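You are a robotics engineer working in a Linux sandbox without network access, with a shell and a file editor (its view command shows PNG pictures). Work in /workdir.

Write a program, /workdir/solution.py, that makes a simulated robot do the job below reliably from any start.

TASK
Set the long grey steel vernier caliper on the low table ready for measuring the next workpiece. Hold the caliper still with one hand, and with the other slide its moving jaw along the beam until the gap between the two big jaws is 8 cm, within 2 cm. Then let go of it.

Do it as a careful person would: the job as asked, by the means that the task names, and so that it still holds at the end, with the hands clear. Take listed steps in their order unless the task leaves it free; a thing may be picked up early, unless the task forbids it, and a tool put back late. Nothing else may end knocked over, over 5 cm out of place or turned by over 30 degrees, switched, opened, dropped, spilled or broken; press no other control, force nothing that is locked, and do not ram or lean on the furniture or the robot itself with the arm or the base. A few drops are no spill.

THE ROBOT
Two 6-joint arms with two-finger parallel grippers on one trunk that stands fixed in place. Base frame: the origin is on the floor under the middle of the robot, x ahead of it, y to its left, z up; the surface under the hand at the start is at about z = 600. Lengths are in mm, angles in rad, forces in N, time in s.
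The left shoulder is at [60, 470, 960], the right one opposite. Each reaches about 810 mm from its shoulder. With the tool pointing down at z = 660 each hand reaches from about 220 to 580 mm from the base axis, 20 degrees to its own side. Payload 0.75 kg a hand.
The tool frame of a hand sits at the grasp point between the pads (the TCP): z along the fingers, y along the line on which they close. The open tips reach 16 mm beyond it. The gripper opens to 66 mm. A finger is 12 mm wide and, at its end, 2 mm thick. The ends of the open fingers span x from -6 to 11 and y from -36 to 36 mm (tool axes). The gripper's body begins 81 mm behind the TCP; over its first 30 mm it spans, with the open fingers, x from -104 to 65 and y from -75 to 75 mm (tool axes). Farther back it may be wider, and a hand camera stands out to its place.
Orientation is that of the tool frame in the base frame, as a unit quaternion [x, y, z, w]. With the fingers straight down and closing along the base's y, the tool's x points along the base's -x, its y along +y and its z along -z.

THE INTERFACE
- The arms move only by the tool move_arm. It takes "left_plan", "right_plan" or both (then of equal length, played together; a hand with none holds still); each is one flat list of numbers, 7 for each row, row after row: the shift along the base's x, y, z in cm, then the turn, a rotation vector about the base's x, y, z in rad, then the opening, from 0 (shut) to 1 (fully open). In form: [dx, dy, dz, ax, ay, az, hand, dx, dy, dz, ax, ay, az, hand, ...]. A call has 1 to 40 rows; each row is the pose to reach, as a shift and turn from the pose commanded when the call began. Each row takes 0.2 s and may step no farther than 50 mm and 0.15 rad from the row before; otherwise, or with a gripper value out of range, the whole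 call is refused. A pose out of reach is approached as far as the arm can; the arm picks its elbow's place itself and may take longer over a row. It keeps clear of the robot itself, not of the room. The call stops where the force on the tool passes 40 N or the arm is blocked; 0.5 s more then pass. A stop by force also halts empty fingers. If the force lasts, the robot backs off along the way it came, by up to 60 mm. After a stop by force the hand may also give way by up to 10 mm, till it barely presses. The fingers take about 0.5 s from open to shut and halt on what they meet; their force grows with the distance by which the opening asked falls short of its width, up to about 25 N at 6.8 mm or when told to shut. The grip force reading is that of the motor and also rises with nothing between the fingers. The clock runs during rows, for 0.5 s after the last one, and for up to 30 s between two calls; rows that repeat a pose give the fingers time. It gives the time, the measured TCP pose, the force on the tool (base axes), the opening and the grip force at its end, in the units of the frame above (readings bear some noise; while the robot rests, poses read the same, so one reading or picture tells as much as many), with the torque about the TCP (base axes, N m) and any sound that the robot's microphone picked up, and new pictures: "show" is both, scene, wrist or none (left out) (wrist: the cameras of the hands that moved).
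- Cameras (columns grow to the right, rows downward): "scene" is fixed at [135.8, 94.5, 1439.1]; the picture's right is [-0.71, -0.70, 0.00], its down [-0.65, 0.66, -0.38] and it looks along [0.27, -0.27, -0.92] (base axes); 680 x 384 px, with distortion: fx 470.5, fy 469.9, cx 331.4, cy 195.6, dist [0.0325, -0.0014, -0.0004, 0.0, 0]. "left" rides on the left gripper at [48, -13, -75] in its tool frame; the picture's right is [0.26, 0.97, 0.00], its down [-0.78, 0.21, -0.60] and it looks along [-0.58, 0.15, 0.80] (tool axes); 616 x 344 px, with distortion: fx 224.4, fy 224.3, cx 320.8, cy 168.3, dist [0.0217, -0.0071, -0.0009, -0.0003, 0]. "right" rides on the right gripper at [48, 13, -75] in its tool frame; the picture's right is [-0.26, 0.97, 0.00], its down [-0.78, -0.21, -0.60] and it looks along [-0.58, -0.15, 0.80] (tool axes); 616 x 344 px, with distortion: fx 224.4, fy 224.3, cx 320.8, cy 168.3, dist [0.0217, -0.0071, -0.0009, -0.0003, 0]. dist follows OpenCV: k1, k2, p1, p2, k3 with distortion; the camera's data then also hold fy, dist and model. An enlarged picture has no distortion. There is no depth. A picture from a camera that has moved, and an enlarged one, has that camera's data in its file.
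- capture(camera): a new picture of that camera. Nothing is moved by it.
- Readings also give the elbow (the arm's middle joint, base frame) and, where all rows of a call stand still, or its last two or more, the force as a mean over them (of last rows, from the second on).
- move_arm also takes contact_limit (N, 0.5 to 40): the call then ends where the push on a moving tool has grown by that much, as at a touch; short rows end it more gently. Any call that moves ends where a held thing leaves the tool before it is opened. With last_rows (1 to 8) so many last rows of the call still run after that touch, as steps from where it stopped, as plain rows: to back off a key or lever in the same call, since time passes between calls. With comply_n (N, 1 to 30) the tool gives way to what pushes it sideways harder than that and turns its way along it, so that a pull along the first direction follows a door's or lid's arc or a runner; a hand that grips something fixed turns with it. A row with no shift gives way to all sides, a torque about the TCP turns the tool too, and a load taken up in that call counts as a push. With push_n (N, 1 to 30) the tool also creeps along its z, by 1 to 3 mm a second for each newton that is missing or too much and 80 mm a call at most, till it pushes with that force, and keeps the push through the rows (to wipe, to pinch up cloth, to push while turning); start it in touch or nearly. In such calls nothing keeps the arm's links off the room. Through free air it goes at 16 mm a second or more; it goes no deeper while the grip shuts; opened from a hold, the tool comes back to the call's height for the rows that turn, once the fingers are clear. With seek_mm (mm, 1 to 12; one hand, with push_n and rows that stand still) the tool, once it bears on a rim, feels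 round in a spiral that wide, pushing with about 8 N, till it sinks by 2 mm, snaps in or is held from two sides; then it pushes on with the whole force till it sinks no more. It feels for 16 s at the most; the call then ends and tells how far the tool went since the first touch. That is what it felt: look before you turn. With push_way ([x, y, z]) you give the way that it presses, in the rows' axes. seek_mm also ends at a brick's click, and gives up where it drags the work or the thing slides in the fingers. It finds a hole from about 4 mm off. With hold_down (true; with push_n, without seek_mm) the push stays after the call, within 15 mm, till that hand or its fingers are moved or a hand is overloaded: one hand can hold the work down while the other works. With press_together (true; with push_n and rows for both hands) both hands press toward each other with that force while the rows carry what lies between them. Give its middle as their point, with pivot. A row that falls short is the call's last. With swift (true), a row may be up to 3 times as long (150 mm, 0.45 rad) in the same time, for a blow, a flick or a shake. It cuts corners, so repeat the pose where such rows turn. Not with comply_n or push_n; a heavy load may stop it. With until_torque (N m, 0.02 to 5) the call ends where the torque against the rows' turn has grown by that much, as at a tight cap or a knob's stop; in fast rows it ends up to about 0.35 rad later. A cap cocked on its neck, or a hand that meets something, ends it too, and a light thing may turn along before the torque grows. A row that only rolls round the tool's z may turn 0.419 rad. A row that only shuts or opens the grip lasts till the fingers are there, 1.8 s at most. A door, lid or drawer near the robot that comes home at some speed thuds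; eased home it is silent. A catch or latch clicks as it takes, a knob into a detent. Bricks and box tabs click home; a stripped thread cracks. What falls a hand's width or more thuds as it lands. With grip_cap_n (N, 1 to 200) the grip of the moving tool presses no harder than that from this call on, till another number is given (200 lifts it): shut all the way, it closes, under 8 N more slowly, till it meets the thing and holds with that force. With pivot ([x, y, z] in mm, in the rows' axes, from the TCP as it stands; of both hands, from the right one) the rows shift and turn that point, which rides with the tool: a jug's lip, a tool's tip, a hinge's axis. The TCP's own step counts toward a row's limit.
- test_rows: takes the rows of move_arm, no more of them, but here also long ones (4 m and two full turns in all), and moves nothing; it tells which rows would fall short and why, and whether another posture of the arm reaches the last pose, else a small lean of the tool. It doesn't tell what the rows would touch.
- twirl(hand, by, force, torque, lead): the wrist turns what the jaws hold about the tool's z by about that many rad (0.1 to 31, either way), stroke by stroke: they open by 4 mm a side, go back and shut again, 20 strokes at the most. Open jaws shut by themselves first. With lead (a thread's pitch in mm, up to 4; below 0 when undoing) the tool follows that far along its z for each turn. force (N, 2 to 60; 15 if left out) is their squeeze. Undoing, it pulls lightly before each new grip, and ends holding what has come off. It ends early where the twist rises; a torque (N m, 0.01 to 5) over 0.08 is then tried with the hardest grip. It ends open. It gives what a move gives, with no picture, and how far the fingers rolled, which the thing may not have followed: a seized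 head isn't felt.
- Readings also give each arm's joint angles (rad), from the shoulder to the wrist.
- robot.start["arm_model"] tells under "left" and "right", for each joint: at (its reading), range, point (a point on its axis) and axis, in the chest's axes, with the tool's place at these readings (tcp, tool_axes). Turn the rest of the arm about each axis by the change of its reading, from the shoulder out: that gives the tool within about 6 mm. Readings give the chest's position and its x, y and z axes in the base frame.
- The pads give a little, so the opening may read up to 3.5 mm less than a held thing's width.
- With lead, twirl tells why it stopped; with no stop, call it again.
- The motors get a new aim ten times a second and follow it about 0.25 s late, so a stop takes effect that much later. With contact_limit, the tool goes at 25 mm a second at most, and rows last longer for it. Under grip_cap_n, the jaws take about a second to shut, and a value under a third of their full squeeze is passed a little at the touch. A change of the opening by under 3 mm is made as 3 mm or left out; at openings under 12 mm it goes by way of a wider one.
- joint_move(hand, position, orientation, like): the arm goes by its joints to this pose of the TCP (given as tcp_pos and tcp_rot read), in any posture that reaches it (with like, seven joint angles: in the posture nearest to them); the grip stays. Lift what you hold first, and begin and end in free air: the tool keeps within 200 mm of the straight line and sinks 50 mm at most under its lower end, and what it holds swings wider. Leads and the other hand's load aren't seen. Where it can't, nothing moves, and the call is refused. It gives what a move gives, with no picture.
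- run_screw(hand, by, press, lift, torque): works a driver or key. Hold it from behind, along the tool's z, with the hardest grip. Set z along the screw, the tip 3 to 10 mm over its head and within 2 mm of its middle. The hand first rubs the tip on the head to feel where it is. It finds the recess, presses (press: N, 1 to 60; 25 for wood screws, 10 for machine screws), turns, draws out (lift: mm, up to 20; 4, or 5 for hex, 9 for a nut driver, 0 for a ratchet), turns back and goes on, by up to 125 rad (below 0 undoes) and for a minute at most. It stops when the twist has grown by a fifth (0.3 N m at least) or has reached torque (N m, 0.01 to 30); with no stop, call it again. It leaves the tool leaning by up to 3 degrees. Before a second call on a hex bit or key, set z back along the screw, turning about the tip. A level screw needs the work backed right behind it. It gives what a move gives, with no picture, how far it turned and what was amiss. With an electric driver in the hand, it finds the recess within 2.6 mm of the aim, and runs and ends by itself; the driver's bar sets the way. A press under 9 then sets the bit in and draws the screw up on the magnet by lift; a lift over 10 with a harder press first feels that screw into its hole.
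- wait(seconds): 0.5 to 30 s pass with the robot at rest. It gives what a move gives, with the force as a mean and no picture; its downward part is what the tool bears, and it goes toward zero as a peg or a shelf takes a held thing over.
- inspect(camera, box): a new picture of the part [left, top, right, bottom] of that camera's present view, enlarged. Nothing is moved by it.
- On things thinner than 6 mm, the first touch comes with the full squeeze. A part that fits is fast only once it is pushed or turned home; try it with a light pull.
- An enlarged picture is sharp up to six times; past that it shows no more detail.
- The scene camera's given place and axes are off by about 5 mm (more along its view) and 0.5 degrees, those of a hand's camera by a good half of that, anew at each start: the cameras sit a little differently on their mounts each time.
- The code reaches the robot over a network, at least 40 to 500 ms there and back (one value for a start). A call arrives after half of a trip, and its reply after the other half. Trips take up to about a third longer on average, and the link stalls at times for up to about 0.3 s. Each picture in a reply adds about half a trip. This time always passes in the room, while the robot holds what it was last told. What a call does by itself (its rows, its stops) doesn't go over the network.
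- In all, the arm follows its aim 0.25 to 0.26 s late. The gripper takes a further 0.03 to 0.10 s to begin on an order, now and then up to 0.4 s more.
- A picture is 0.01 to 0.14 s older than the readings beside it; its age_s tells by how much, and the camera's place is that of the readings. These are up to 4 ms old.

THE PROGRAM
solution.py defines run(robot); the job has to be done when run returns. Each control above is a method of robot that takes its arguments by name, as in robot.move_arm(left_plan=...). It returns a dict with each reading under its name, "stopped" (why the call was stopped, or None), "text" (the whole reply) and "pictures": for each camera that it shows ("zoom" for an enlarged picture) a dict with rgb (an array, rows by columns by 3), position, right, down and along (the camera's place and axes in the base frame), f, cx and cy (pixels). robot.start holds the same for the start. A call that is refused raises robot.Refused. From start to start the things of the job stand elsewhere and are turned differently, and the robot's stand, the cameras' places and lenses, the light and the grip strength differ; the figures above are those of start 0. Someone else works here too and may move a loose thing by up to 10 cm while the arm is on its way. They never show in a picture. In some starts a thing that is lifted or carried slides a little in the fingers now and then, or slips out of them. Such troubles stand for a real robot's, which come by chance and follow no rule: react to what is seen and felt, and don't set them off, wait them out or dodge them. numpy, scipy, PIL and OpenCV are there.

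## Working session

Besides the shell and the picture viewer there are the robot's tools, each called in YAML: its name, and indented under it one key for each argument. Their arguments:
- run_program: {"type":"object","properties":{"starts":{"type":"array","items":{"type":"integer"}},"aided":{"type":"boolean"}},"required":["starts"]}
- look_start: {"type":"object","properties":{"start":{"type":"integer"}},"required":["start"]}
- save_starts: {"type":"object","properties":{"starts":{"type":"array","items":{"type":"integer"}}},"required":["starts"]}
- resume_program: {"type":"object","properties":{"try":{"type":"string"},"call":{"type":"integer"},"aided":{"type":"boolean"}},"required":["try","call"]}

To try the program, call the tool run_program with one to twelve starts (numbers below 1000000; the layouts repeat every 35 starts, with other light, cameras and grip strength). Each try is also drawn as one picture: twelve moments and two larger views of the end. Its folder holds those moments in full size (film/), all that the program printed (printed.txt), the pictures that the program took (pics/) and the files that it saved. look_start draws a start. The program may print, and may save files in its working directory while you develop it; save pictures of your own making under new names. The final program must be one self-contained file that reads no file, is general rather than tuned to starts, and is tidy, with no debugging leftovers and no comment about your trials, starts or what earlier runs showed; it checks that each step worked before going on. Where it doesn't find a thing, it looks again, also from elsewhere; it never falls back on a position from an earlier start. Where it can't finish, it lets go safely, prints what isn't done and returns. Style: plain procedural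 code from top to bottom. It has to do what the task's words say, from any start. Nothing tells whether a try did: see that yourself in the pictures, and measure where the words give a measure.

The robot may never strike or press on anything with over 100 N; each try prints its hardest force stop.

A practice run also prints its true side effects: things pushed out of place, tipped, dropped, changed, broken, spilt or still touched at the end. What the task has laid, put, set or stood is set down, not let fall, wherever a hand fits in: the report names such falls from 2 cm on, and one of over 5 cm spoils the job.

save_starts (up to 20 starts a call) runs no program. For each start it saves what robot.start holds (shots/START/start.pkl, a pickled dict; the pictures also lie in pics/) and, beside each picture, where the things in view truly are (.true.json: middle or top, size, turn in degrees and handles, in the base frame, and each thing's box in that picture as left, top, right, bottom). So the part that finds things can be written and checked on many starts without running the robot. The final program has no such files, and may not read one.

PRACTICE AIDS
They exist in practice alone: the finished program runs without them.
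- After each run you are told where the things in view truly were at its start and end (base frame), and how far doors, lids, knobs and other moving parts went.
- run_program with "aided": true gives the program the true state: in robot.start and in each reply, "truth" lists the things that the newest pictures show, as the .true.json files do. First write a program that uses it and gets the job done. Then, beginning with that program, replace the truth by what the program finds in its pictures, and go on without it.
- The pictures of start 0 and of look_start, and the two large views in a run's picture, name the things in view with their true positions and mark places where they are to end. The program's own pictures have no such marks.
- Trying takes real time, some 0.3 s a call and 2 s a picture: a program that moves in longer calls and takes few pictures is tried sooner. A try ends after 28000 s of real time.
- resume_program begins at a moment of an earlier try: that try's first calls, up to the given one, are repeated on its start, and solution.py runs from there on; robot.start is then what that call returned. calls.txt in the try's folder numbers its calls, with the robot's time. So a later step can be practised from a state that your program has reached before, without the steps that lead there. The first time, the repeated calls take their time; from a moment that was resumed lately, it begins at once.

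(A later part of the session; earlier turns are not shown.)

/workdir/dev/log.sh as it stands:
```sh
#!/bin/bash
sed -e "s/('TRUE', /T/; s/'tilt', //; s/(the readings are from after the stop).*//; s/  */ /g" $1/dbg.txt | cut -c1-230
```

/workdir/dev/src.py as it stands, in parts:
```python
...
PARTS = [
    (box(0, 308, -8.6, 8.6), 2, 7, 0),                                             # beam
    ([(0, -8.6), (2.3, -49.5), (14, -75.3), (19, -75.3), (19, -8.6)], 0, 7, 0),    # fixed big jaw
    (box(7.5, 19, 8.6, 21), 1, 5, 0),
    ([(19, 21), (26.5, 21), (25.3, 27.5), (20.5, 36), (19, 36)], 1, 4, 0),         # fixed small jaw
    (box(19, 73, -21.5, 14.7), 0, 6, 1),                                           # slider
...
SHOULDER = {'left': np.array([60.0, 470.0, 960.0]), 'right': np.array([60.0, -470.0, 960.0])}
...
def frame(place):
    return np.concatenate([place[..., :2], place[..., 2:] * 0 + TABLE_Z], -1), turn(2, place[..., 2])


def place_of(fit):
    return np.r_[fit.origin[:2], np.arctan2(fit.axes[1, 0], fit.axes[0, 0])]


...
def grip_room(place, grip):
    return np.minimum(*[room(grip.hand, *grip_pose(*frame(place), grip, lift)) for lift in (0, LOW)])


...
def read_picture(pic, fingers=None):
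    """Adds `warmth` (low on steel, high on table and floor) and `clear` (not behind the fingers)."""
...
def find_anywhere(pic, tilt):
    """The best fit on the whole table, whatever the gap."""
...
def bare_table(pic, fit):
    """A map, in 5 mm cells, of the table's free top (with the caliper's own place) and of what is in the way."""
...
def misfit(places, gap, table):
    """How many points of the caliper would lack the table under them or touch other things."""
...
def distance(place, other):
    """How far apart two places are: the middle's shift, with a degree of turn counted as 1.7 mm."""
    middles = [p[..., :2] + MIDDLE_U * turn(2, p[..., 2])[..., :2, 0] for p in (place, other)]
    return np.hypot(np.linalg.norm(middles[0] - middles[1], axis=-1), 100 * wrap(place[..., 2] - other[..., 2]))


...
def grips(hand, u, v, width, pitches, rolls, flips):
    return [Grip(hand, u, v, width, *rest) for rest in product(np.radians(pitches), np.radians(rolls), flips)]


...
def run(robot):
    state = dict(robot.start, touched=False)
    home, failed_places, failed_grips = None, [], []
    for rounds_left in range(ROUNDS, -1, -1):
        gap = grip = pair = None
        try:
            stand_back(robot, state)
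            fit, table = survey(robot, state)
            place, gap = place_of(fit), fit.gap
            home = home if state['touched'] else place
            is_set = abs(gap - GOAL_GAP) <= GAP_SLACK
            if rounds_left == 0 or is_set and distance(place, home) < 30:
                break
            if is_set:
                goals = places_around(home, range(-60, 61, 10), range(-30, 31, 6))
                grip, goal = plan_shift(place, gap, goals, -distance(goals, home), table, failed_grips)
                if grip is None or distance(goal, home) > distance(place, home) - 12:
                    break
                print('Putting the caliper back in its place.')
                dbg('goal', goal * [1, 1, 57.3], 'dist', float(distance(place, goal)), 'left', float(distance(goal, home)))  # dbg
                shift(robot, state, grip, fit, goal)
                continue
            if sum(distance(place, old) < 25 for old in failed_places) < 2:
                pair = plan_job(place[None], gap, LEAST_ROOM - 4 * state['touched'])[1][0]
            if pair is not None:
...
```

```bash
cd /workdir; dev/log.sh runs/009_start11 | grep -v -e '-3.5\] \[' | cut -c1-200 | head -130
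```

```text
 6.6 left d [-26.1 136.9 34.2] [-0.4 -1. 16.8] -> [398.5 373.8 817.4] F [11.5, -4.5, -5.3] w 66.1 T[438.0, -10.0], 169.0, 0, [600.0, 607.0], 2.0) 
 6.6 right d [ 4.3 -243.1 -57.1] [ 0.4 -0.6 -29.7] -> [ 397.7 -374.5 817.3] F [15.4, 5.1, -6.6] w 66.1 T[438.0, -10.0], 169.0, 0, [600.0, 607.0], 2.0) 
 scene ([449.8, -14.6, 600.8], [168.5, -0.0, 0.0], 'gap 3.2 match 0.85 n 358') T[438.0, -10.0], 169.0, 0, [600.0, 607.0], 2.0)
 found scene ([450.1, -14.0, 601.2], [168.4, -0.1, 0.1], 'gap 2.4 match 0.88 n 377')
 goal [454.9 178.2 238.4] dist 146.5
 GRASP left 145 [0. 5.] 0
 18.3 left d [ -90.2 -357.2 -151.5] [ -5.5 -0.9 -28.1] -> [312.9 22.8 671. ] F [-7.9, 13.1, 7.1] w 42.9 T[490.0, -17.0], -175.0, 0, [600.0, 607.0], 5.4) 
 sight ([455.4, -17.3, 598.2], [170.6, -0.6, -2.0], 'gap 3.0 match 0.08 n 22')
 search ([485.4, -14.7, 599.2], [173.1, 4.8, -1.1], 'gap 2.3 match 0.21 n 70')
 SETBACK the caliper is not where it was seen
 26.9 left d [ 87.1 353.2 149. ] [ 5. 1.8 41.1] -> [396.7 370. 814.6] F [11.3, -4.7, -6.8] w 66.1 T[490.0, -17.0], -175.0, 0, [600.0, 607.0], 5.4) 
 26.9 right d [ 2.8 -0.8 1.4] [ 0.3 -0.9 -0.4] -> [ 400. -375.7 819.2] F [6.9, 2.7, -7.5] w 66.1 T[490.0, -17.0], -175.0, 0, [600.0, 607.0], 5.4) 
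 scene ([502.0, -21.6, 600.4], [-175.5, -0.0, 0.1], 'gap 6.5 match 0.85 n 427') T[490.0, -17.0], -175.0, 0, [600.0, 607.0], 5.4)
 found scene ([501.7, -20.3, 602.5], [-175.5, -0.1, 0.2], 'gap 5.5 match 0.96 n 484')
 goal [ 444.4 196.5 -115.5] dist 141.3
 GRASP right 265 [0. 0.] 0
 38.9 right d [-156.1 334.5 -153.2] [-0.1 -0. 34.3] -> [246.2 -45.2 674.4] F [-6.0, -13.6, 7.0] w 42.9 T[490.0, -17.0], -175.0, 0, [600.0, 607.0], 5.4) 
 sight ([499.5, -6.3, 601.7], [-170.9, -0.4, -0.0], 'gap 5.6 match 0.08 n 30')
 search ([499.3, 1.0, 600.2], [-173.6, -1.9, -0.6], 'gap 6.1 match 0.68 n 172')
 41.6 right d [-10.2 16.3 -28.3] [1. 1.3 2.1] -> [236.8 -30. 645.9] F [-4.7, -13.4, 8.5] w 42.9 T[490.0, -17.0], -175.0, 0, [600.0, 607.0], 5.4) 
 43.0 right d [-0.8 1.1 -8.8] [ 0.1 -0.1 0.3] -> [236. -28.7 638.1] F [-3.1, -9.4, 7.1] w 42.9 T[490.0, -17.0], -175.0, 0, [600.0, 607.0], 5.4) 
 sight ([487.2, -0.1, 606.9], [-173.4, -1.2, 1.2], 'gap 6.0 match 0.61 n 259')
 search ([487.9, 0.0, 606.6], [-173.4, -1.1, 1.2], 'gap 6.1 match 0.61 n 259')
 52.0 right d [ 0. 0. -2.] [ 0. -0. -0.] -> [223.2 -32.2 617.8] F [-4.4, -13.0, 10.1] w 42.9 T[490.0, -17.0], -175.0, 0, [600.0, 607.0], 5.4) 
 53.3 right d [ 0. 0. -2.] [ 0. -0. -0.] -> [223.2 -32.3 616.5] F [-4.4, -13.2, 9.9] w 42.9 T[490.0, -17.0], -175.0, 0, [600.0, 607.0], 5.4) 
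 54.6 right d [ 0. 0. -2.] [-0. 0. 0.] -> [223.3 -31.8 616.4] F [-6.6, -18.2, 15.3] w 42.2 T[490.0, -17.0], -175.0, 0, [600.0, 607.0], 5.4) 
 56.0 right d [0. 0. 7.1] [0. 0. 0.] -> [223.3 -32. 616.5] F [-0.8, -5.2, 3.6] w 42.6 T[490.0, -17.0], -175.0, 0, [600.0, 607.0], 5.4) 
 sight ([483.8, -0.6, 610.8], [-173.5, 3.5, 2.4], 'gap 5.6 match 0.69 n 238')
 search ([483.9, -0.5, 610.1], [-173.4, 3.7, 2.4], 'gap 5.8 match 0.70 n 240')
 miss [-2.4 1.9 0.8] [-4.6 -0. 0.2] stalls 1
 58.5 right d [0 0 0] [0. 0. 0.] -> [223.1 -31.9 616.5] F [0.7, -1.7, 2.5] w 16.3 T[490.0, -18.0], -175.0, 0, [600.0, 607.0], 5.4) 
 60.6 right d [ 4.7 -5.1 4. ] [0. 0. 7.5] -> [225.5 -37.4 616.1] F [4.6, 15.4, -5.4] w 16.3 T[489.0, -0.0], -170.0, 0, [600.0, 607.0], 5.4) 
 62.9 right d [ 9.2 -4.4 4.4] [ 0.2 -0.3 8.7] -> [233.2 -44.5 616. ] F [4.4, 13.3, -9.1] w 16.3 T[486.0, 33.0], -161.0, 0, [600.0, 607.0], 5.4) 
 65.0 right d [10.5 -1.6 4.5] [ 0.6 -0.5 7.2] -> [242.6 -50.2 616.1] F [3.5, 8.4, -12.3] w 16.3 T[483.0, 57.0], -154.0, 0, [600.0, 607.0], 5.4) 
 67.1 right d [12. 0.7 4.4] [ 0.7 -0.4 7.6] -> [252. -54.9 616.8] F [-0.7, -0.8, -9.8] w 16.3 T[472.0, 88.0], -145.0, 0, [600.0, 608.0], 5.4) 
 69.7 right d [15.3 3. 3.7] [ 0.4 -0.6 6.9] -> [267.6 -46.5 624.4] F [2.9, 6.2, -1.2] w 0.0 T[470.0, 106.0], -141.0, 0, [600.0, 607.0], 5.4) stopped in row 6 (right hand): the held thing left the tool
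 SETBACK a move was stopped: stopped in row 6 (right hand): the held thing left the tool; the commanded pose is now the measured one
 71.2 right d [0. 0. 0.] [0. 0. 0.] -> [267.9 -46.8 624.3] F [0.4, 0.6, -1.8] w 25.8 T[470.0, 106.0], -141.0, 0, [600.0, 607.0], 5.4) 
 73.0 right d [-0.3 0.3 21.7] [0.1 0. 0. ] -> [264.1 -52.7 632.8] F [6.7, 14.1, -13.7] w 25.8 T[470.0, 106.0], -141.0, 0, [600.0, 607.0], 5.4) 
 74.9 right d [ 3.5 6.2 38.2] [ 1.2 -0.8 -0. ] -> [268.5 -44.1 671. ] F [8.6, 13.4, -12.8] w 25.8 T[470.0, 106.0], -141.0, 0, [600.0, 607.0], 5.4) 
 82.7 left d [3.6 4.2 2.1] [-0.1 -0.3 0.8] -> [397.4 374.7 818.6] F [-7.8, 0.0, -2.0] w 66.1 T[470.0, 106.0], -141.0, 0, [600.0, 607.0], 5.4) 
 82.7 right d [ 131.5 -331.9 149. ] [ -1.9 -0.1 -46.1] -> [ 401.7 -365.5 829. ] F [12.5, 4.3, -7.6] w 66.1 T[470.0, 106.0], -141.0, 0, [600.0, 607.0], 5.4) 
 scene ([482.3, 102.6, 599.9], [-141.3, 0.0, 0.0], 'gap 6.8 match 0.93 n 471') T[470.0, 106.0], -141.0, 0, [600.0, 607.0], 5.4)
 found scene ([481.8, 102.8, 601.0], [-141.3, 0.1, -0.0], 'gap 5.3 match 0.95 n 485')
 goal [ 441.6 183.1 -121.3] dist 57.0
 GRASP right 225 [12. 0.] 0
 95.4 right d [ -82.8 312.5 -152.4] [ 3.1 -10.8 37. ] -> [320.8 -60.4 685.4] F [-5.5, -11.1, 8.3] w 42.9 T[470.0, 106.0], -141.0, 0, [600.0, 607.0], 5.4) 
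 97.0 right d [-14.3 13.8 -9.7] [ 0.3 -0.4 2.8] -> [307.3 -45.3 676. ] F [-5.6, -12.7, 8.1] w 42.9 T[470.0, 106.0], -141.0, 0, [600.0, 607.0], 5.4) 
 sight ([483.6, 115.3, 597.6], [-138.0, -0.0, -1.8], 'gap 5.1 match 0.02 n 7')
 search ([477.3, 135.6, 599.0], [-139.4, -0.7, -1.1], 'gap 5.8 match 0.70 n 140')
 99.9 right d [ -2.2 32.9 -28.9] [-0.4 1. 2.4] -> [305.5 -13.6 646.5] F [-6.4, -14.8, 8.1] w 42.9 T[470.0, 106.0], -141.0, 0, [600.0, 607.0], 5.4) 
 101.2 right d [-0.4 1.2 -8.4] [ 0.1 0.5 -0.1] -> [303.2 -12.7 638.7] F [-5.6, -11.6, 9.4] w 42.9 T[470.0, 106.0], -141.0, 0, [600.0, 607.0], 5.4) 
 sight ([468.6, 127.3, 606.5], [-139.4, -1.6, 1.1], 'gap 5.5 match 0.69 n 260')
 search ([469.0, 127.7, 606.3], [-139.4, -1.6, 1.2], 'gap 5.6 match 0.69 n 260')
 108.6 right d [0. 0. 3.] [0. 0. 0.] -> [295.6 -21.4 626.1] F [2.8, 4.4, 0.6] w 42.9 T[470.0, 106.0], -141.0, 0, [600.0, 607.0], 5.4) 
 sight ([465.4, 126.4, 610.5], [-139.1, -2.6, 2.1], 'gap 4.9 match 0.60 n 228')
 search ([471.0, 129.8, 607.3], [-139.4, -1.3, 1.4], 'gap 5.4 match 0.63 n 242')
 miss [-2.1 -0.2 7. ] [ 1. 0.1 -0.3] stalls 2
 111.2 right d [0 0 0] [0. 0. 0.] -> [293.9 -22.9 625.2] F [0.4, -0.2, 2.3] w 0.0 T[470.0, 106.0], -141.0, 0, [600.0, 607.0], 5.4) 
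 SETBACK the grip missed
 112.8 right d [0. 0. 0.] [0. 0. 0.] -> [294.3 -23.3 625. ] F [0.9, 1.6, 0.5] w 25.8 T[470.0, 106.0], -141.0, 0, [600.0, 607.0], 5.4) 
 114.5 right d [-0.4 0.4 21. ] [0.2 0.2 0.1] -> [289.8 -30.5 629.6] F [4.8, 10.1, -12.0] w 25.8 T[470.0, 106.0], -141.0, 0, [600.0, 607.0], 5.4) 
 116.6 right d [ 4.1 7.6 41.4] [ 1.5 -0.7 -0.3] -> [293.9 -21.5 670.9] F [7.3, 15.8, -11.3] w 25.8 T[470.0, 106.0], -141.0, 0, [600.0, 607.0], 5.4) 
 125.5 left d [0.4 0.9 0.2] [-0.2 -0.3 0.3] -> [399.9 376.8 818.6] F [5.5, -1.8, 0.2] w 66.1 T[470.0, 106.0], -141.0, 0, [600.0, 607.0], 5.4) 
 125.5 right d [ 106.1 -354.5 149.1] [ -4.9 11.2 -52.7] -> [ 403.7 -363.8 831.1] F [13.8, 4.6, -6.8] w 66.1 T[470.0, 106.0], -141.0, 0, [600.0, 607.0], 5.4) 
 scene ([482.2, 102.5, 600.3], [-141.2, 0.0, 0.0], 'gap 6.7 match 0.93 n 470') T[470.0, 106.0], -141.0, 0, [600.0, 607.0], 5.4)
 found scene ([481.8, 102.8, 601.4], [-141.2, 0.1, -0.1], 'gap 5.3 match 0.96 n 486')
 goal [ 426.5 183.1 -121.2] dist 58.9
 GRASP right 205 [12. 0.] 0
 138.1 right d [ -83.4 336.9 -164.2] [ 2.7 -11.3 50.9] -> [320.2 -33.7 674.5] F [-6.7, -13.0, 7.7] w 42.9 T[470.0, 106.0], -141.0, 0, [600.0, 607.0], 5.4) 
 sight ([486.4, 107.9, 598.3], [-140.8, 0.2, -1.8], 'gap 5.2 match 0.03 n 11')
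 search ([474.5, 131.3, 601.6], [-139.5, -2.6, -0.2], 'gap 6.1 match 0.75 n 154')
 141.1 right d [ -2.7 29.9 -28.2] [0.9 1.6 2.2] -> [318.4 -3.1 646.9] F [-7.3, -15.0, 8.9] w 42.9 T[470.0, 106.0], -141.0, 0, [600.0, 607.0], 5.4) 
 142.5 right d [-0.9 -0.7 -9.6] [-0.1 0.3 0.1] -> [317.1 -4. 636.9] F [-6.6, -12.3, 9.1] w 42.9 T[470.0, 106.0], -141.0, 0, [600.0, 607.0], 5.4) 
 sight ([468.0, 125.2, 606.7], [-139.3, -2.0, 1.2], 'gap 5.7 match 0.69 n 243')
 search ([469.2, 126.0, 606.1], [-139.4, -1.8, 1.2], 'gap 6.0 match 0.68 n 242')
 148.6 right d [0. 0. 3.] [0. 0. 0.] -> [311.3 -10.2 628.4] F [2.9, 5.7, 1.3] w 42.9 T[470.0, 106.0], -141.0, 0, [600.0, 607.0], 5.4) 
 sight ([466.9, 124.9, 608.3], [-139.4, -0.9, 1.4], 'gap 4.7 match 0.66 n 235')
 search ([470.6, 127.6, 606.5], [-139.5, -1.4, 1.4], 'gap 5.8 match 0.67 n 243')
 miss [-1.1 1.2 8.1] [-1.3 0.1 0.1] stalls 2
 151.1 right d [0 0 0] [0. 0. 0.] -> [311.1 -11.4 627.7] F [-2.4, -5.4, 4.3] w 0.0 T[470.0, 106.0], -141.0, 0, [600.0, 607.0], 5.4) 
 SETBACK the grip missed
 152.7 right d [0. 0. 0.] [0. 0. 0.] -> [310.1 -11.2 627.4] F [-2.4, -3.3, 3.9] w 25.8 T[470.0, 106.0], -141.0, 0, [600.0, 607.0], 5.4) 
 154.2 right d [ 1. -0.2 18.6] [-0. -0.3 0.1] -> [306.7 -19.2 627.9] F [6.9, 14.7, -14.4] w 25.8 T[470.0, 106.0], -141.0, 0, [600.0, 607.0], 5.4) 
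 156.4 right d [ 4.4 7.8 43.1] [ 1.6 -0.8 -0.5] -> [311.5 -10.4 670.5] F [6.7, 13.5, -12.2] w 25.8 T[470.0, 106.0], -141.0, 0, [600.0, 607.0], 5.4) 
 165.0 left d [ 0.3 -1.1 1. ] [ 0.1 0.3 -0.1] -> [398.8 376.5 820.1] F [-7.3, 3.4, -2.0] w 66.1 T[470.0, 106.0], -141.0, 0, [600.0, 607.0], 5.4) 
 165.0 right d [ 88.5 -365.6 149.5] [ -5. 11.4 -50.9] -> [ 402.6 -364.4 833.9] F [13.4, 5.4, -6.7] w 66.1 T[470.0, 106.0], -141.0, 0, [600.0, 607.0], 5.4) 
 scene ([482.3, 102.6, 599.8], [-141.3, 0.0, 0.0], 'gap 6.8 match 0.94 n 472') T[470.0, 106.0], -141.0, 0, [600.0, 607.0], 5.4)
 found scene ([481.8, 102.9, 601.0], [-141.2, 0.1, -0.0], 'gap 5.4 match 0.96 n 487')
 goal [ 471.5 198.1 -121.2] dist 75.6
 GRASP right 285 [0. 0.] 0
 177.3 right d [-143. 288.8 -167.9] [-0.3 1.2 49.3] -> [260.5 -82.3 674.5] F [-4.6, -12.6, 8.4] w 42.9 T[470.0, 106.0], -141.0, 0, [600.0, 607.0], 5.4) 
 sight ([478.0, 102.6, 605.2], [-141.6, -0.1, 1.8], 'gap 5.4 match 0.02 n 8')
 search ([480.7, 137.0, 601.9], [-139.5, -2.4, 0.4], 'gap 5.7 match 0.67 n 154')
 180.2 right d [ 3.8 33.9 -31.5] [1. 1.7 2.3] -> [265.7 -47.8 642.9] F [-7.0, -14.2, 8.2] w 42.9 T[470.0, 106.0], -141.0, 0, [600.0, 607.0], 5.4) 
 181.6 right d [-1.4 -0.6 -8.9] [ 0. 0.2 -0. ] -> [263.1 -48.5 633.6] F [-5.7, -10.0, 8.7] w 42.9 T[470.0, 106.0], -141.0, 0, [600.0, 607.0], 5.4) 
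 sight ([461.2, 119.9, 611.9], [-139.4, -0.7, 2.1], 'gap 5.4 match 0.69 n 303')
 search ([461.2, 119.8, 611.8], [-139.4, -0.4, 2.1], 'gap 5.9 match 0.70 n 307')
 185.5 right d [-0. 0. -2.] [ 0. -0. -0.] -> [246.6 -66.5 619.7] F [1.8, 4.2, -4.0] w 42.9 T[470.0, 106.0], -141.0, 0, [600.0, 607.0], 5.4) 
 186.8 right d [-0. 0. -2.] [ 0. -0. -0.] -> [247.1 -65.5 619.7] F [2.4, 3.5, -2.6] w 42.9 T[470.0, 106.0], -141.0, 0, [600.0, 607.0], 5.4) 
 188.2 right d [0. 0. 3.] [0. 0. 0.] -> [247. -65.5 619.7] F [4.5, 7.8, -6.8] w 42.9 T[470.0, 106.0], -141.0, 0, [600.0, 607.0], 5.4) 
 sight ([459.6, 121.6, 619.1], [-139.2, -0.6, 3.8], 'gap 5.0 match 0.87 n 236')
 miss [-1.4 2.6 3.3] [-0.2 -0.6 0. ] stalls 2
 190.6 right d [0 0 0] [0. 0. 0.] -> [246.7 -65.7 619.9] F [0.7, 3.6, 0.1] w 16.3 T[468.0, 107.0], -140.0, 0, [600.0, 607.0], 5.4) 
 192.4 right d [14.2 5.2 4. ] [0. 0. 5.] -> [259.1 -60.4 626.9] F [-5.5, -10.8, 4.5] w 16.3 T[471.0, 125.0], -137.0, 1, [600.0, 615.0], 5.4) 
 194.3 right d [16.9 5.8 -3. ] [-0.2 -0.1 5.7] -> [278.1 -50.3 629.3] F [-7.6, -15.1, 8.4] w 16.3 T[469.0, 156.0], -131.0, 2, [600.0, 617.0], 5.4) 
 196.1 right d [13.7 2.3 -5.4] [-0.7 0.3 4.9] -> [292. -47.8 624.2] F [-8.4, -14.1, 9.1] w 16.3 T[465.0, 171.0], -127.0, 1, [600.0, 612.0], 5.4) 
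 197.8 right d [16.3 7.1 -0.3] [-0.1 -0.4 4.9] -> [307.6 -41.6 622.8] F [-9.4, -15.5, 9.1] w 16.3 T[458.0, 193.0], -121.0, 1, [600.0, 610.0], 5.4) 
 199.3 right d [0. 0. 0.] [0. 0. 0.] -> [309.2 -40.9 624.1] F [-9.8, -15.1, 8.0] w 42.6 T[458.0, 193.0], -121.0, 0, [600.0, 607.0], 5.4) 
 201.1 right d [-1.6 -0.7 21.9] [ 0.3 0. -0.3] -> [303.2 -49.8 625.7] F [8.4, 15.3, -14.2] w 42.6 T[458.0, 193.0], -121.0, 0, [600.0, 607.0], 5.4) 
 203.2 right d [ 4.4 8.2 45.3] [ 1.4 -0.8 -0.3] -> [309.3 -40. 669.8] F [10.2, 15.8, -12.0] w 42.6 T[458.0, 193.0], -121.0, 0, [600.0, 607.0], 5.4) 
 210.8 left d [-0.3 0.8 -1.1] [ 0. -0.1 0. ] -> [400.2 375.4 820.7] F [3.9, -1.5, 3.9] w 66.1 T[458.0, 193.0], -121.0, 0, [600.0, 607.0], 5.4) 
 210.8 right d [ 90.7 -336. 150.2] [ -0.3 -0.9 -43.4] -> [ 400.6 -363.9 833.1] F [14.9, 5.6, -4.7] w 66.1 T[458.0, 193.0], -121.0, 0, [600.0, 607.0], 5.4) 
 scene ([471.2, 188.6, 600.2], [-121.5, 0.1, -0.0], 'gap 6.2 match 0.93 n 466') T[458.0, 193.0], -121.0, 0, [600.0, 607.0], 5.4)
 found scene ([471.3, 189.2, 598.4], [-121.6, 0.0, -0.0], 'gap 5.3 match 0.98 n 495')
 GRASP right 289.0 [10. -7.] 1
 222.8 right d [ -20.2 216.7 -105.1] [ 5. 11. -138.5] -> [ 381.9 -153.2 737.3] F [-8.9, -8.6, 6.7] w 42.9 T[458.0, 193.0], -121.0, 0, [600.0, 607.0], 5.4) 
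 227.6 right d [-59.7 87.8 -61.3] [ 3.2 1.4 -0.9] -> [322.6 -65.7 676.3] F [-5.8, -8.8, 7.9] w 42.9 T[458.0, 193.0], -121.0, 0, [600.0, 607.0], 5.4) 
 sight ([473.9, 191.2, 598.5], [-121.6, 0.0, 0.0], 'gap 5.3 match 0.01 n 1')
 search ([446.5, 206.8, 593.7], [-118.7, 1.0, -0.9], 'gap 5.3 match 1.00 n 83')
 230.4 right d [-14.5 16.8 -34.2] [ 2. -2.4 2.7] -> [308.7 -49.7 641.5] F [-7.2, -10.9, 9.2] w 42.9 T[458.0, 193.0], -121.0, 0, [600.0, 607.0], 5.4) 
 231.8 right d [-0.6 0.8 -8.4] [ 0.3 -0.5 0.3] -> [308.4 -48.3 633.5] F [-6.5, -11.3, 9.6] w 42.9 T[458.0, 193.0], -121.0, 0, [600.0, 607.0], 5.4) 
 sight ([446.3, 205.0, 597.6], [-119.1, 1.3, 0.0], 'gap 5.3 match 1.00 n 84')
 239.2 right d [ 0. -0. -2.] [ 0. -0. -0.] -> [305. -49. 619.9] F [-8.7, -14.8, 16.8] w 42.9 T[458.0, 193.0], -121.0, 0, [600.0, 607.0], 5.4) 
 240.5 right d [0. 0. 7.7] [0. 0. 0.] -> [305. -49. 620.] F [0.6, 1.1, 1.9] w 42.9 T[458.0, 193.0], -121.0, 0, [600.0, 607.0], 5.4) 
 sight ([445.3, 203.9, 598.6], [-119.2, 1.7, 0.3], 'gap 5.3 match 1.00 n 80')
 miss [-1.5 -0.4 6.1] [-0.6 -0.3 0.4] stalls 1
 243.1 right d [0 0 0] [0. 0. 0.] -> [305.3 -49.2 619.9] F [5.1, 7.2, 0.0] w 16.3 T[460.0, 191.0], -122.0, 0, [600.0, 607.0], 5.4) 
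 GRASP left 96.9 [-20. 4.] 0
 250.8 left d [ 18.7 -264.1 -152.6] [-16.9 11.5 26.8] -> [416.4 117. 667.8] F [-7.3, 7.3, 8.0] w 61.9 T[460.0, 191.0], -122.0, 0, [600.0, 607.0], 5.3) 
```

```bash
cd /workdir; for s in 009_start11 009_start8 008_start5; do echo == $s; f=runs/$s/dbg.txt; [ -f $f ] || f=runs/$s/printed.txt; grep -o "'TRUE'.*" $f | sed "s/'tilt', //; s/).*//" | awk -F'[][, ]+' '{k=int($2/6)" "int($3/6)" "int($4/3); if(k!=p) printf "(%s %s %s z%s-%s g%s) ", $2,$3,$4,$6,$7,$8; p=k}'; echo; done; ls runs/009_start11; dev/log.sh runs/009_start11 | tail -22 | cut -c1-200
```

```text
== 009_start11
(438.0 -10.0 169.0 z600.0-607.0 g2.0) (490.0 -17.0 -175.0 z600.0-607.0 g5.4) (490.0 -18.0 -175.0 z600.0-607.0 g5.4) (489.0 -0.0 -170.0 z600.0-607.0 g5.4) (486.0 33.0 -161.0 z600.0-607.0 g5.4) (483.0 57.0 -154.0 z600.0-607.0 g5.4) (472.0 88.0 -145.0 z600.0-608.0 g5.4) (470.0 106.0 -141.0 z600.0-607.0 g5.4) (468.0 107.0 -140.0 z600.0-607.0 g5.4) (471.0 125.0 -137.0 z600.0-615.0 g5.4) (469.0 156.0 -131.0 z600.0-617.0 g5.4) (465.0 171.0 -127.0 z600.0-612.0 g5.4) (458.0 193.0 -121.0 z600.0-610.0 g5.4) (460.0 191.0 -122.0 z600.0-607.0 g5.4) (467.0 187.0 -123.0 z600.0-608.0 g61.3) (468.0 186.0 -123.0 z600.0-608.0 g79.3) (469.0 185.0 -123.0 z600.0-608.0 g80.2) (467.0 186.0 -123.0 z600.0-607.0 g80.3) (474.0 166.0 -129.0 z600.0-607.0 g78.9) (480.0 143.0 -136.0 z600.0-607.0 g78.6) (484.0 118.0 -143.0 z600.0-607.0 g78.5) (487.0 97.0 -149.0 z600.0-608.0 g78.5) (493.0 71.0 -156.0 z600.0-611.0 g78.5) (494.0 46.0 -162.0 z600.0-613.0 g78.5) (491.0 19.0 -169.0 z600.0-613.0 g78.5) 
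== 009_start8
(496.0 -138.0 -177.0 z600.0-607.0 g2.0) (565.0 -126.0 -176.0 z600.0-608.0 g6.5) (593.0 -122.0 -176.0 z600.0-607.0 g6.5) (579.0 -103.0 -171.0 z600.0-607.0 g6.0) (561.0 -74.0 -163.0 z600.0-607.0 g6.0) (539.0 -48.0 -156.0 z600.0-607.0 g6.0) (523.0 -22.0 -149.0 z600.0-612.0 g6.0) (498.0 2.0 -142.0 z600.0-614.0 g6.0) (478.0 21.0 -136.0 z600.0-615.0 g6.0) (453.0 43.0 -129.0 z600.0-616.0 g6.0) (425.0 60.0 -122.0 z600.0-614.0 g6.0) (400.0 74.0 -116.0 z600.0-614.0 g6.0) (369.0 93.0 -108.0 z600.0-618.0 g6.0) (346.0 109.0 -102.0 z599.0-623.0 g6.0) (317.0 118.0 -96.0 z600.0-618.0 g6.0) (335.0 108.0 -102.0 z600.0-607.0 g79.1) (372.0 95.0 -111.0 z600.0-607.0 g79.1) (407.0 79.0 -119.0 z600.0-608.0 g79.1) (433.0 67.0 -126.0 z600.0-613.0 g79.1) (464.0 49.0 -134.0 z600.0-615.0 g79.1) (491.0 33.0 -141.0 z599.0-620.0 g79.1) (515.0 11.0 -149.0 z599.0-624.0 g79.1) (541.0 -10.0 -157.0 z599.0-632.0 g79.1) (559.0 -37.0 -164.0 z599.0-619.0 g79.1) (574.0 -64.0 -172.0 z599.0-617.0 g79.1) (590.0 -93.0 180.0 z599.0-614.0 g79.1) (603.0 -120.0 172.0 z599.0-616.0 g79.1) (599.0 -119.0 176.0 z600.0-607.0 g78.8) (594.0 -126.0 -180.0 z600.0-607.0 g78.8) (591.0 -127.0 -176.0 z600.0-607.0 g78.8) 
== 008_start5
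(367.0 -127.0 88.0 z600.0-607.0 g2.0) (357.0 -164.0 127.0 z600.0-607.0 g2.0) (352.0 -169.0 121.0 z601.0-611.0 g2.0) (350.0 -167.0 114.0 z599.0-608.0 g2.0) (349.0 -163.0 113.0 z599.0-608.0 g2.0) (353.0 -162.0 114.0 z599.0-608.0 g2.0) (352.0 -162.0 113.0 z600.0-607.0 g2.1) (352.0 -161.0 113.0 z600.0-607.0 g1.9) (348.0 -162.0 112.0 z600.0-607.0 g2.3) (347.0 -162.0 112.0 z600.0-610.0 g16.0) (348.0 -162.0 112.0 z600.0-610.0 g38.9) (351.0 -160.0 113.0 z600.0-607.0 g58.9) (347.0 -162.0 112.0 z599.0-608.0 g78.0) (339.0 -164.0 111.0 z600.0-607.0 g78.1) (328.0 -167.0 109.0 z600.0-607.0 g78.1) (322.0 -166.0 110.0 z600.0-607.0 g78.1) (317.0 -167.0 109.0 z600.0-607.0 g78.0) (320.0 -167.0 110.0 z600.0-607.0 g78.0) (333.0 -169.0 119.0 z600.0-607.0 g78.1) (353.0 -173.0 127.0 z600.0-608.0 g78.1) (356.0 -168.0 127.0 z596.0-612.0 g78.1) 
calls.txt
dbg.txt
film
film.png
log.pkl
pics
printed.txt
solution.py
 325.9 right d [ 0. -0. -2.] [0. 0. 0.] -> [319.5 -28.2 618. ] F [-9.3, -13.5, 8.8] w 42.9 T[467.0, 186.0], -123.0, 0, [600.0, 607.0], 80.3) 
 327.2 right d [ 0. -0. -2.] [0. 0. 0.] -> [319.6 -28.5 617.3] F [-10.8, -16.3, 13.8] w 42.9 T[467.0, 186.0], -123.0, 0, [600.0, 607.0], 80.3) 
 328.5 right d [0. 0. 6.4] [0. 0. 0.] -> [319.7 -28.5 617.3] F [4.6, 8.7, -0.3] w 42.9 T[467.0, 186.0], -123.0, 0, [600.0, 607.0], 80.3) 
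 sight ([456.3, 197.8, 612.0], [-120.9, -2.9, 2.3], 'gap 79.0 match 0.81 n 289')
 search ([456.5, 197.9, 611.9], [-120.9, -2.9, 2.4], 'gap 78.4 match 0.81 n 290')
 miss [-0.4 -1.1 -0.3] [-0.2 -0.4 -0.1] stalls 1
 331.1 right d [0 0 0] [0. 0. 0.] -> [319.7 -29.1 617. ] F [4.2, 6.5, 0.4] w 16.3 T[467.0, 186.0], -123.0, 0, [600.0, 607.0], 80.3) 
 333.0 right d [-17.2 -1.6 4. ] [ 0. 0. -6.7] -> [304.4 -33.3 616.9] F [11.7, 16.9, -7.0] w 16.3 T[474.0, 166.0], -129.0, 0, [600.0, 607.0], 78.9) 
 335.2 right d [-18. 2. 4.1] [ 0.3 0. -7.4] -> [285.8 -33.6 617. ] F [10.0, 15.6, -10.8] w 16.3 T[480.0, 143.0], -136.0, 0, [600.0, 607.0], 78.6) 
 337.2 right d [-14.3 2.5 4. ] [ 0.3 0. -6.6] -> [269.1 -34. 616.8] F [7.9, 16.1, -13.0] w 16.3 T[484.0, 118.0], -143.0, 0, [600.0, 607.0], 78.5) 
 339.2 right d [-11.1 3.8 4.2] [ 0.8 -0. -6.5] -> [255.9 -32.5 617.7] F [8.6, 16.5, -16.1] w 16.3 T[487.0, 97.0], -149.0, 0, [600.0, 608.0], 78.5) 
 341.1 right d [-9.9 3.8 3.3] [ 0.7 -0.1 -6.7] -> [246.4 -29. 620.5] F [4.7, 10.1, -14.9] w 16.3 T[493.0, 71.0], -156.0, 1, [600.0, 611.0], 78.5) 
 343.1 right d [-11.1 2.2 0.5] [ 0.2 0.5 -6.6] -> [237.4 -27.5 621.8] F [7.8, 16.5, -15.0] w 16.3 T[494.0, 46.0], -162.0, 1, [600.0, 613.0], 78.5) 
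 345.2 right d [-11.2 2.8 -0.8] [ 0.1 0.2 -6.9] -> [225.8 -23.4 621.6] F [5.7, 14.3, -14.4] w 16.3 T[491.0, 19.0], -169.0, 1, [600.0, 613.0], 78.5) 
 346.7 right d [0. 0. 0.] [0. 0. 0.] -> [225.4 -23.7 622.1] F [1.4, 2.0, -9.1] w 42.6 T[491.0, 18.0], -169.0, 0, [600.0, 607.0], 78.5) 
 348.6 right d [ 0.4 0.3 23.9] [ 0.3 -0.2 0.4] -> [227.3 -20.6 646.9] F [4.4, 14.2, -13.9] w 42.6 T[491.0, 18.0], -169.0, 0, [600.0, 607.0], 78.5) 
 350.6 right d [18.9 -2.8 24.1] [-0.5 0.5 0.4] -> [241.8 -25.1 667.8] F [-1.6, -1.8, -9.1] w 42.6 T[491.0, 18.0], -169.0, 0, [600.0, 607.0], 78.5) 
 359.1 left d [ -5.6 8.8 -16.2] [ 1.2 0.1 -0.5] -> [402.2 374.8 825.9] F [2.2, -1.1, 6.0] w 66.1 T[491.0, 18.0], -169.0, 0, [600.0, 607.0], 78.5) 
 359.1 right d [ 158.2 -350.9 152.2] [ -2.8 -0.1 -49. ] -> [ 404.1 -361.1 833.4] F [9.7, 4.1, -8.5] w 66.1 T[491.0, 18.0], -169.0, 0, [600.0, 607.0], 78.5) 
 scene ([503.4, 13.8, 600.8], [-169.7, 0.0, 0.1], 'gap 79.3 match 0.87 n 450') T[491.0, 18.0], -169.0, 0, [600.0, 607.0], 78.5)
 found scene ([503.0, 14.6, 602.2], [-169.6, 0.1, 0.1], 'gap 78.2 match 0.95 n 496')
 from home 22.2
```

View /workdir/runs/009_start11/film.png

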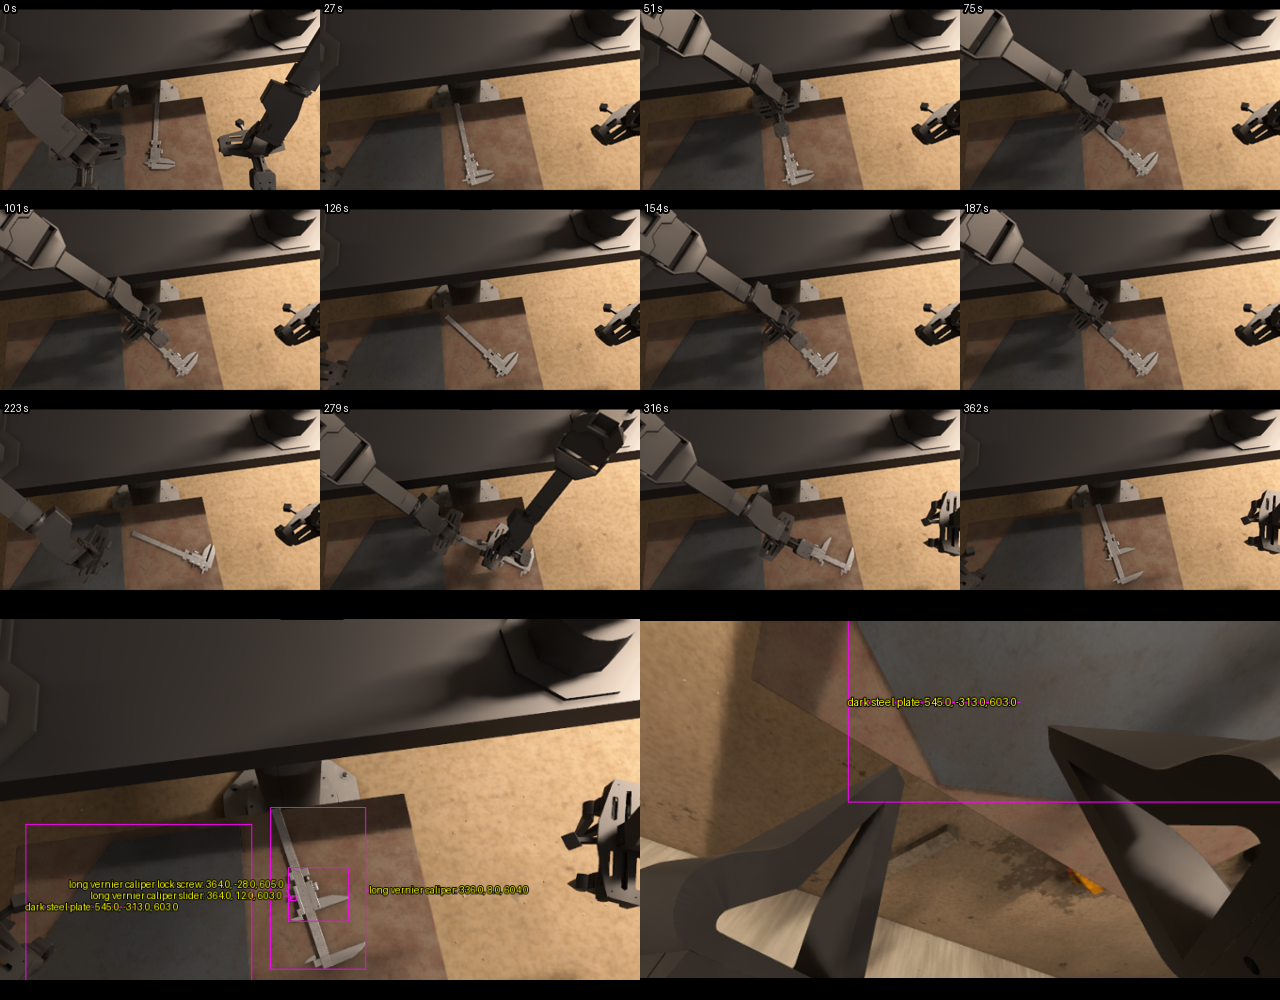

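```bash
cd /workdir; for r in 004_start5 005_start5; do echo == $r; ls runs/$r; cut -c1-220 runs/$r/printed.txt | tail -32; done
```

```text
== 004_start5
calls.txt
film
film.png
log.pkl
pics
printed.txt
solution.py
down 20.4 [371.6 -39.9 617.3] [ 0.001  0.255 -0.967] F [-4.8, -2.7, 5.6] w 54.7 0.0 stopped in row 3 (right hand): the force on the tool passed its limit at 40 N (the readings are from after the stop); the commanded pose
down 21.6 [371.5 -39.7 617.4] [ 0.001  0.255 -0.967] F [-6.5, -8.7, 10.1] w 55.2 0.2 None (array([ 367.3, -127.2]), 88, 2.0)
down 22.8 [373.2 -38.6 617.2] [ 0.002  0.259 -0.966] F [-11.9, -15.4, 16.8] w 55.3 0.1 None (array([ 367.3, -127.2]), 88, 2.0)
shut 24.5 [374.6 -37.9 616.7] [ 0.011  0.262 -0.965] F [-5.1, -7.2, 10.5] w 35.6 24.3 None (array([ 370.3, -127.2]), 88, 2.0)
t: 24.5
left_tcp_pos: [444.7, 210.6, 860.3]
left_tcp_rot: [0.001, 1.0, 0.003, -0.004]
left_ft_force: [0.0, 0.6, -0.1]
left_mean force: [0.38, -0.29, 0.05]
left_ft_torque: [0.07, 0.01, -0.01]
left_width: 65.9
left_finger_force: 0.1
left_joint angles: [0.593, 0.506, 0.0, 1.527, 0.002, 1.121, 0.59]
left_elbow: [224.1, 360.0, 1194.1]
right_tcp_pos: [374.6, -37.9, 616.7]
right_tcp_rot: [0.718, 0.684, 0.095, -0.092]
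right_ft_force: [-5.1, -7.2, 10.5]
right_mean force: [-7.12, -9.53, 12.34]
right_ft_torque: [-0.15, 0.43, 0.1]
right_width: 35.6
right_finger_force: 24.3
right_joint angles: [0.883, 1.121, 0.0, 1.309, 0.326, 0.52, 2.234]
right_elbow: [247.9, -241.1, 1036.9]
right joints allow a turn about the tool's z of: [0.698, -5.236]
chest position: [0.1, 0.1, 959.9]
chest axes: [[1.0, 0.0, 0.0001], [0.0, 1.0, 0.0], [-0.0001, 0.0, 1.0]]
stops so far: 1, the hardest at 40 N
relax 26.0 [373.9 -38.8 617.1] [ 0.009  0.258 -0.966] F [10.8, 12.9, -8.5] w 35.6 24.0 None (array([ 366.7, -127.8]), 87, 2.0)
drag 29.0 [376.    9.8 623.4] [ 0.012  0.255 -0.967] F [-13.1, -18.1, 8.6] w 35.6 23.8 None (array([372.3, -81.2]), 88, 2.0)
drag 30.0 [374.6  14.9 624.4] [-0.012  0.261 -0.965] F [-7.3, -8.4, 6.2] w 35.6 23.8 None (array([377.1, -75.6]), 92, 2.0)
open 31.6 [374.9  15.6 624.7] [-0.01   0.262 -0.965] F [-7.2, -9.5, 6.5] w 56.6 0.0 None (array([375.4, -75.3]), 91, 2.0)
up 33.2 [373.4  13.7 683.6] [-0.024  0.242 -0.97 ] F [11.2, 17.5, -12.0] w 56.6 0.1 None (array([375.4, -75.3]), 91, 2.0)
== 005_start5
calls.txt
film
film.png
log.pkl
pics
printed.txt
solution.py
v 11.5 [ 313.2 -140.3  650. ] [ 0.389  0.28  -0.878] F [-2.8, -6.3, 10.9] w 65.9 0.0 None (array([ 362.2, -176.7]), 111, 3.8)
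[330.68378808 130.5437277 ]
[394.74982243 140.99004369]
v 25.1 [ 419.5 -190.7  644.6] [-0.248  0.405 -0.88 ] F [-9.6, -6.1, 8.7] w 65.9 0.2 None (array([ 362.2, -176.7]), 111, 3.8)
[297.24437196 160.49880689]
[297.48947407 188.50162088]
v 40.7 [325.5 113.6 637.2] [ 0.23  -0.396 -0.889] F [-2.6, 7.2, 9.7] w 65.9 0.1 None (array([ 362.2, -176.7]), 111, 3.8)
[262.51503886 184.43773175]
[336.93791858 157.68591259]
```

```bash
cd /workdir; tail -3 runs/009_start11/calls.txt; python3 - <<'E'
s=open('dev/src.py').read()
s=s.replace("state = dict(robot.start, touched=False)","state = dict(robot.start, touched=True)\n    state.update(robot.wait(seconds=0.5))")
s=s.replace("home, failed_places, failed_grips = None, [], []","home, failed_places, failed_grips = np.array([501.7,-20.3,np.radians(-175.5)]), [], []")
s=s.replace("distance(place, home) < 30","distance(place, home) < 8").replace("distance(place, home) - 12","distance(place, home) - 4")
open('solution.py','w').write(s)
E
```

```text
162 359.1 s move_arm
163 359.5 s capture
164 362.0 s inspect
```

resume_program:
  try: "009_start11"
  call: 162
  aided: true

```text
start 11: the program ran to its end; ended at 366 s after 4 calls; force stops 0; side effects: caliper was pushed out of place; picture: runs/010_start11/film.png
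truly, at the start (base frame, mm): long vernier caliper middle [291.0, 38.0, 604.0], turned 169.0 degrees; long vernier caliper slider middle [393.0, 16.0, 603.0], slid to 2.0 (shut 0.0, open 200.0); long vernier caliper lock screw middle [378.0, -21.0, 605.0], turned to 0.0 degrees (shut 0.0, open 90.0); dark steel plate middle [545.0, -313.0, 603.0], turned 90.0 degrees; pipe wrench middle [780.0, 105.0, 615.0], turned 176.0 degrees
truly, at the end (base frame, mm): long vernier caliper middle [336.0, 8.0, 604.0], turned -169.0 degrees; long vernier caliper slider middle [364.0, 12.0, 603.0], slid to 78.5 (shut 0.0, open 200.0); dark steel plate middle [545.0, -313.0, 603.0], turned 90.0 degrees; long vernier caliper lock screw middle [364.0, -28.0, 605.0], turned to 0.0 degrees (shut 0.0, open 90.0)
truly, parts that move: long vernier caliper slider slides from 0 (shut) to 200 (open) mm: 2 at the start, 2 to 80.3 on the way, 78.5 at the end; long vernier caliper lock screw turns from 0 (shut) to 90 (open) degrees: 0 at the start, 0 to 0 on the way, 0 at the end
Done: the gap is 78 mm and the hands are clear.
```

```bash
cd /workdir; grep -n "goal" runs/009_start11/dbg.txt; cat runs/010_start11/dbg.txt | cut -c1-200; cd dev; cat > t5.py <<'E'
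from src import *
import json,glob
from PIL import Image
f=sorted(glob.glob('../runs/010_start11/pics/*'));print(f)
j=[x for x in f if 'scene' in x and x.endswith('.json')][-1]
print(json.load(open(j)))
E
python3 t5.py
```

```text
5:    goal [454.9 178.2 238.4] dist 146.5
15:    goal [ 444.4  196.5 -115.5] dist 141.3
50:    goal [ 441.6  183.1 -121.3] dist 57.0
77:    goal [ 426.5  183.1 -121.2] dist 58.9
102:    goal [ 471.5  198.1 -121.2] dist 75.6
182:    goal [ 489.6    5.6 -169.5] dist 125.2 left 17.6
      362.2 left d [-2.   1.3 -5.5] [ 0.4  1.2 -0.1] -> [398.4 377.4 818.4] F [-8.5, 1.7, 1.1] w 66.1 ('TRUE', [491.0, 18.0], -169.0, 'tilt', 0, [600.0, 607.0], 78.5) 
      362.2 right d [ -3.7 -14.4 -13.2] [-0.4  1.3 -2.1] -> [ 402.3 -375.3  828.1] F [5.9, 2.3, 1.9] w 66.1 ('TRUE', [491.0, 18.0], -169.0, 'tilt', 0, [600.0, 607.0], 78.5) 
    scene ([503.4, 13.8, 600.6], [-169.6, 0.0, 0.1], 'gap 79.3 match 0.84 n 439') ('TRUE', [491.0, 18.0], -169.0, 'tilt', 0, [600.0, 607.0], 78.5)
    found scene ([503.1, 14.7, 601.8], [-169.6, 0.1, 0.1], 'gap 78.3 match 0.95 n 500')
    from home 22.1
['../runs/010_start11/pics/199_scene.json', '../runs/010_start11/pics/199_scene.png', '../runs/010_start11/pics/200_zoom.json', '../runs/010_start11/pics/200_zoom.png']
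{'position': [492.0, -11.3, 1423.8], 'right': [0.1487, 0.9889, 0.0], 'down': [0.9308, -0.14, -0.3376], 'along': [-0.3339, 0.0502, -0.9413], 'f': 474.0, 'cx': 331.4, 'cy': 195.6, 'fy': 473.4, 'dist': [0.0325, -0.0014, -0.0004, 0.0, 0], 'model': 'radial', 'age_s': 0.055}
```

```bash
cd /workdir/dev; cat > t5.py <<'E'
from src import *
import json,glob,sys
from PIL import Image
def loadpic(j):
    d=json.load(open(j)); d={k:(np.array(v) if isinstance(v,list) else v) for k,v in d.items()}
    d['rgb']=np.array(Image.open(j[:-4]+'png').convert('RGB')); return d
def drawmap(table,places):
    im=np.zeros(table[0].shape+(3,),np.uint8); im[...,1]=table[0]*150; im[...,2]=table[1]*150
    im=cv2.resize(im.transpose(1,0,2)[::-1,::-1],None,fx=4,fy=4,interpolation=0)
    for pl,col in zip(places,[(255,255,255),(255,255,0),(0,255,255)]):
        o,a=frame(pl)
        for sh,*_ in PARTS:
            c=o+np.array(sh)@a[:,:2].T
            cv2.polylines(im,[np.c_[(500-c[:,1])/5*4,(800-c[:,0])/5*4].astype(np.int32)],True,col,1)
    return im
if __name__=='__main__':
    pic=read_picture(loadpic('../runs/010_start11/pics/199_scene.json'))
    fit=find_anywhere(pic,0.005); table=bare_table(pic,fit); home=np.array([501.7,-20.3,np.radians(-175.5)])
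    print(misfit(home,78,table),misfit(place_of(fit),78,table))
    for h in SHOULDER:
        for u in (45,65,205,225,245):
            print(h,u,max((float(grip_room(home,g)),*np.degrees(g[4:6]).round(),g.flip) for g in grips(h,u,0,17,(-25,-12,0,12,25),(-10,-5,0,5,10),(0,1))))
    cv2.imwrite('a.png',drawmap(table,[place_of(fit),home]))
E
python3 t5.py
```

```text
1 1
left 45 (-42.68467123070354, np.float64(25.0), np.float64(10.0), 1)
left 65 (-33.354448574042294, np.float64(25.0), np.float64(10.0), 1)
left 205 (18.116390236306188, np.float64(12.0), np.float64(10.0), 0)
left 225 (23.761487374163096, np.float64(12.0), np.float64(10.0), 0)
left 245 (20.715287031326397, np.float64(0.0), np.float64(10.0), 0)
right 45 (4.477988591747078, np.float64(25.0), np.float64(-10.0), 1)
right 65 (17.640371747694473, np.float64(25.0), np.float64(-10.0), 1)
right 205 (49.99799692927211, np.float64(0.0), np.float64(-5.0), 0)
right 225 (50.4546700675283, np.float64(0.0), np.float64(0.0), 0)
right 245 (51.24908477809208, np.float64(-12.0), np.float64(-10.0), 0)
```

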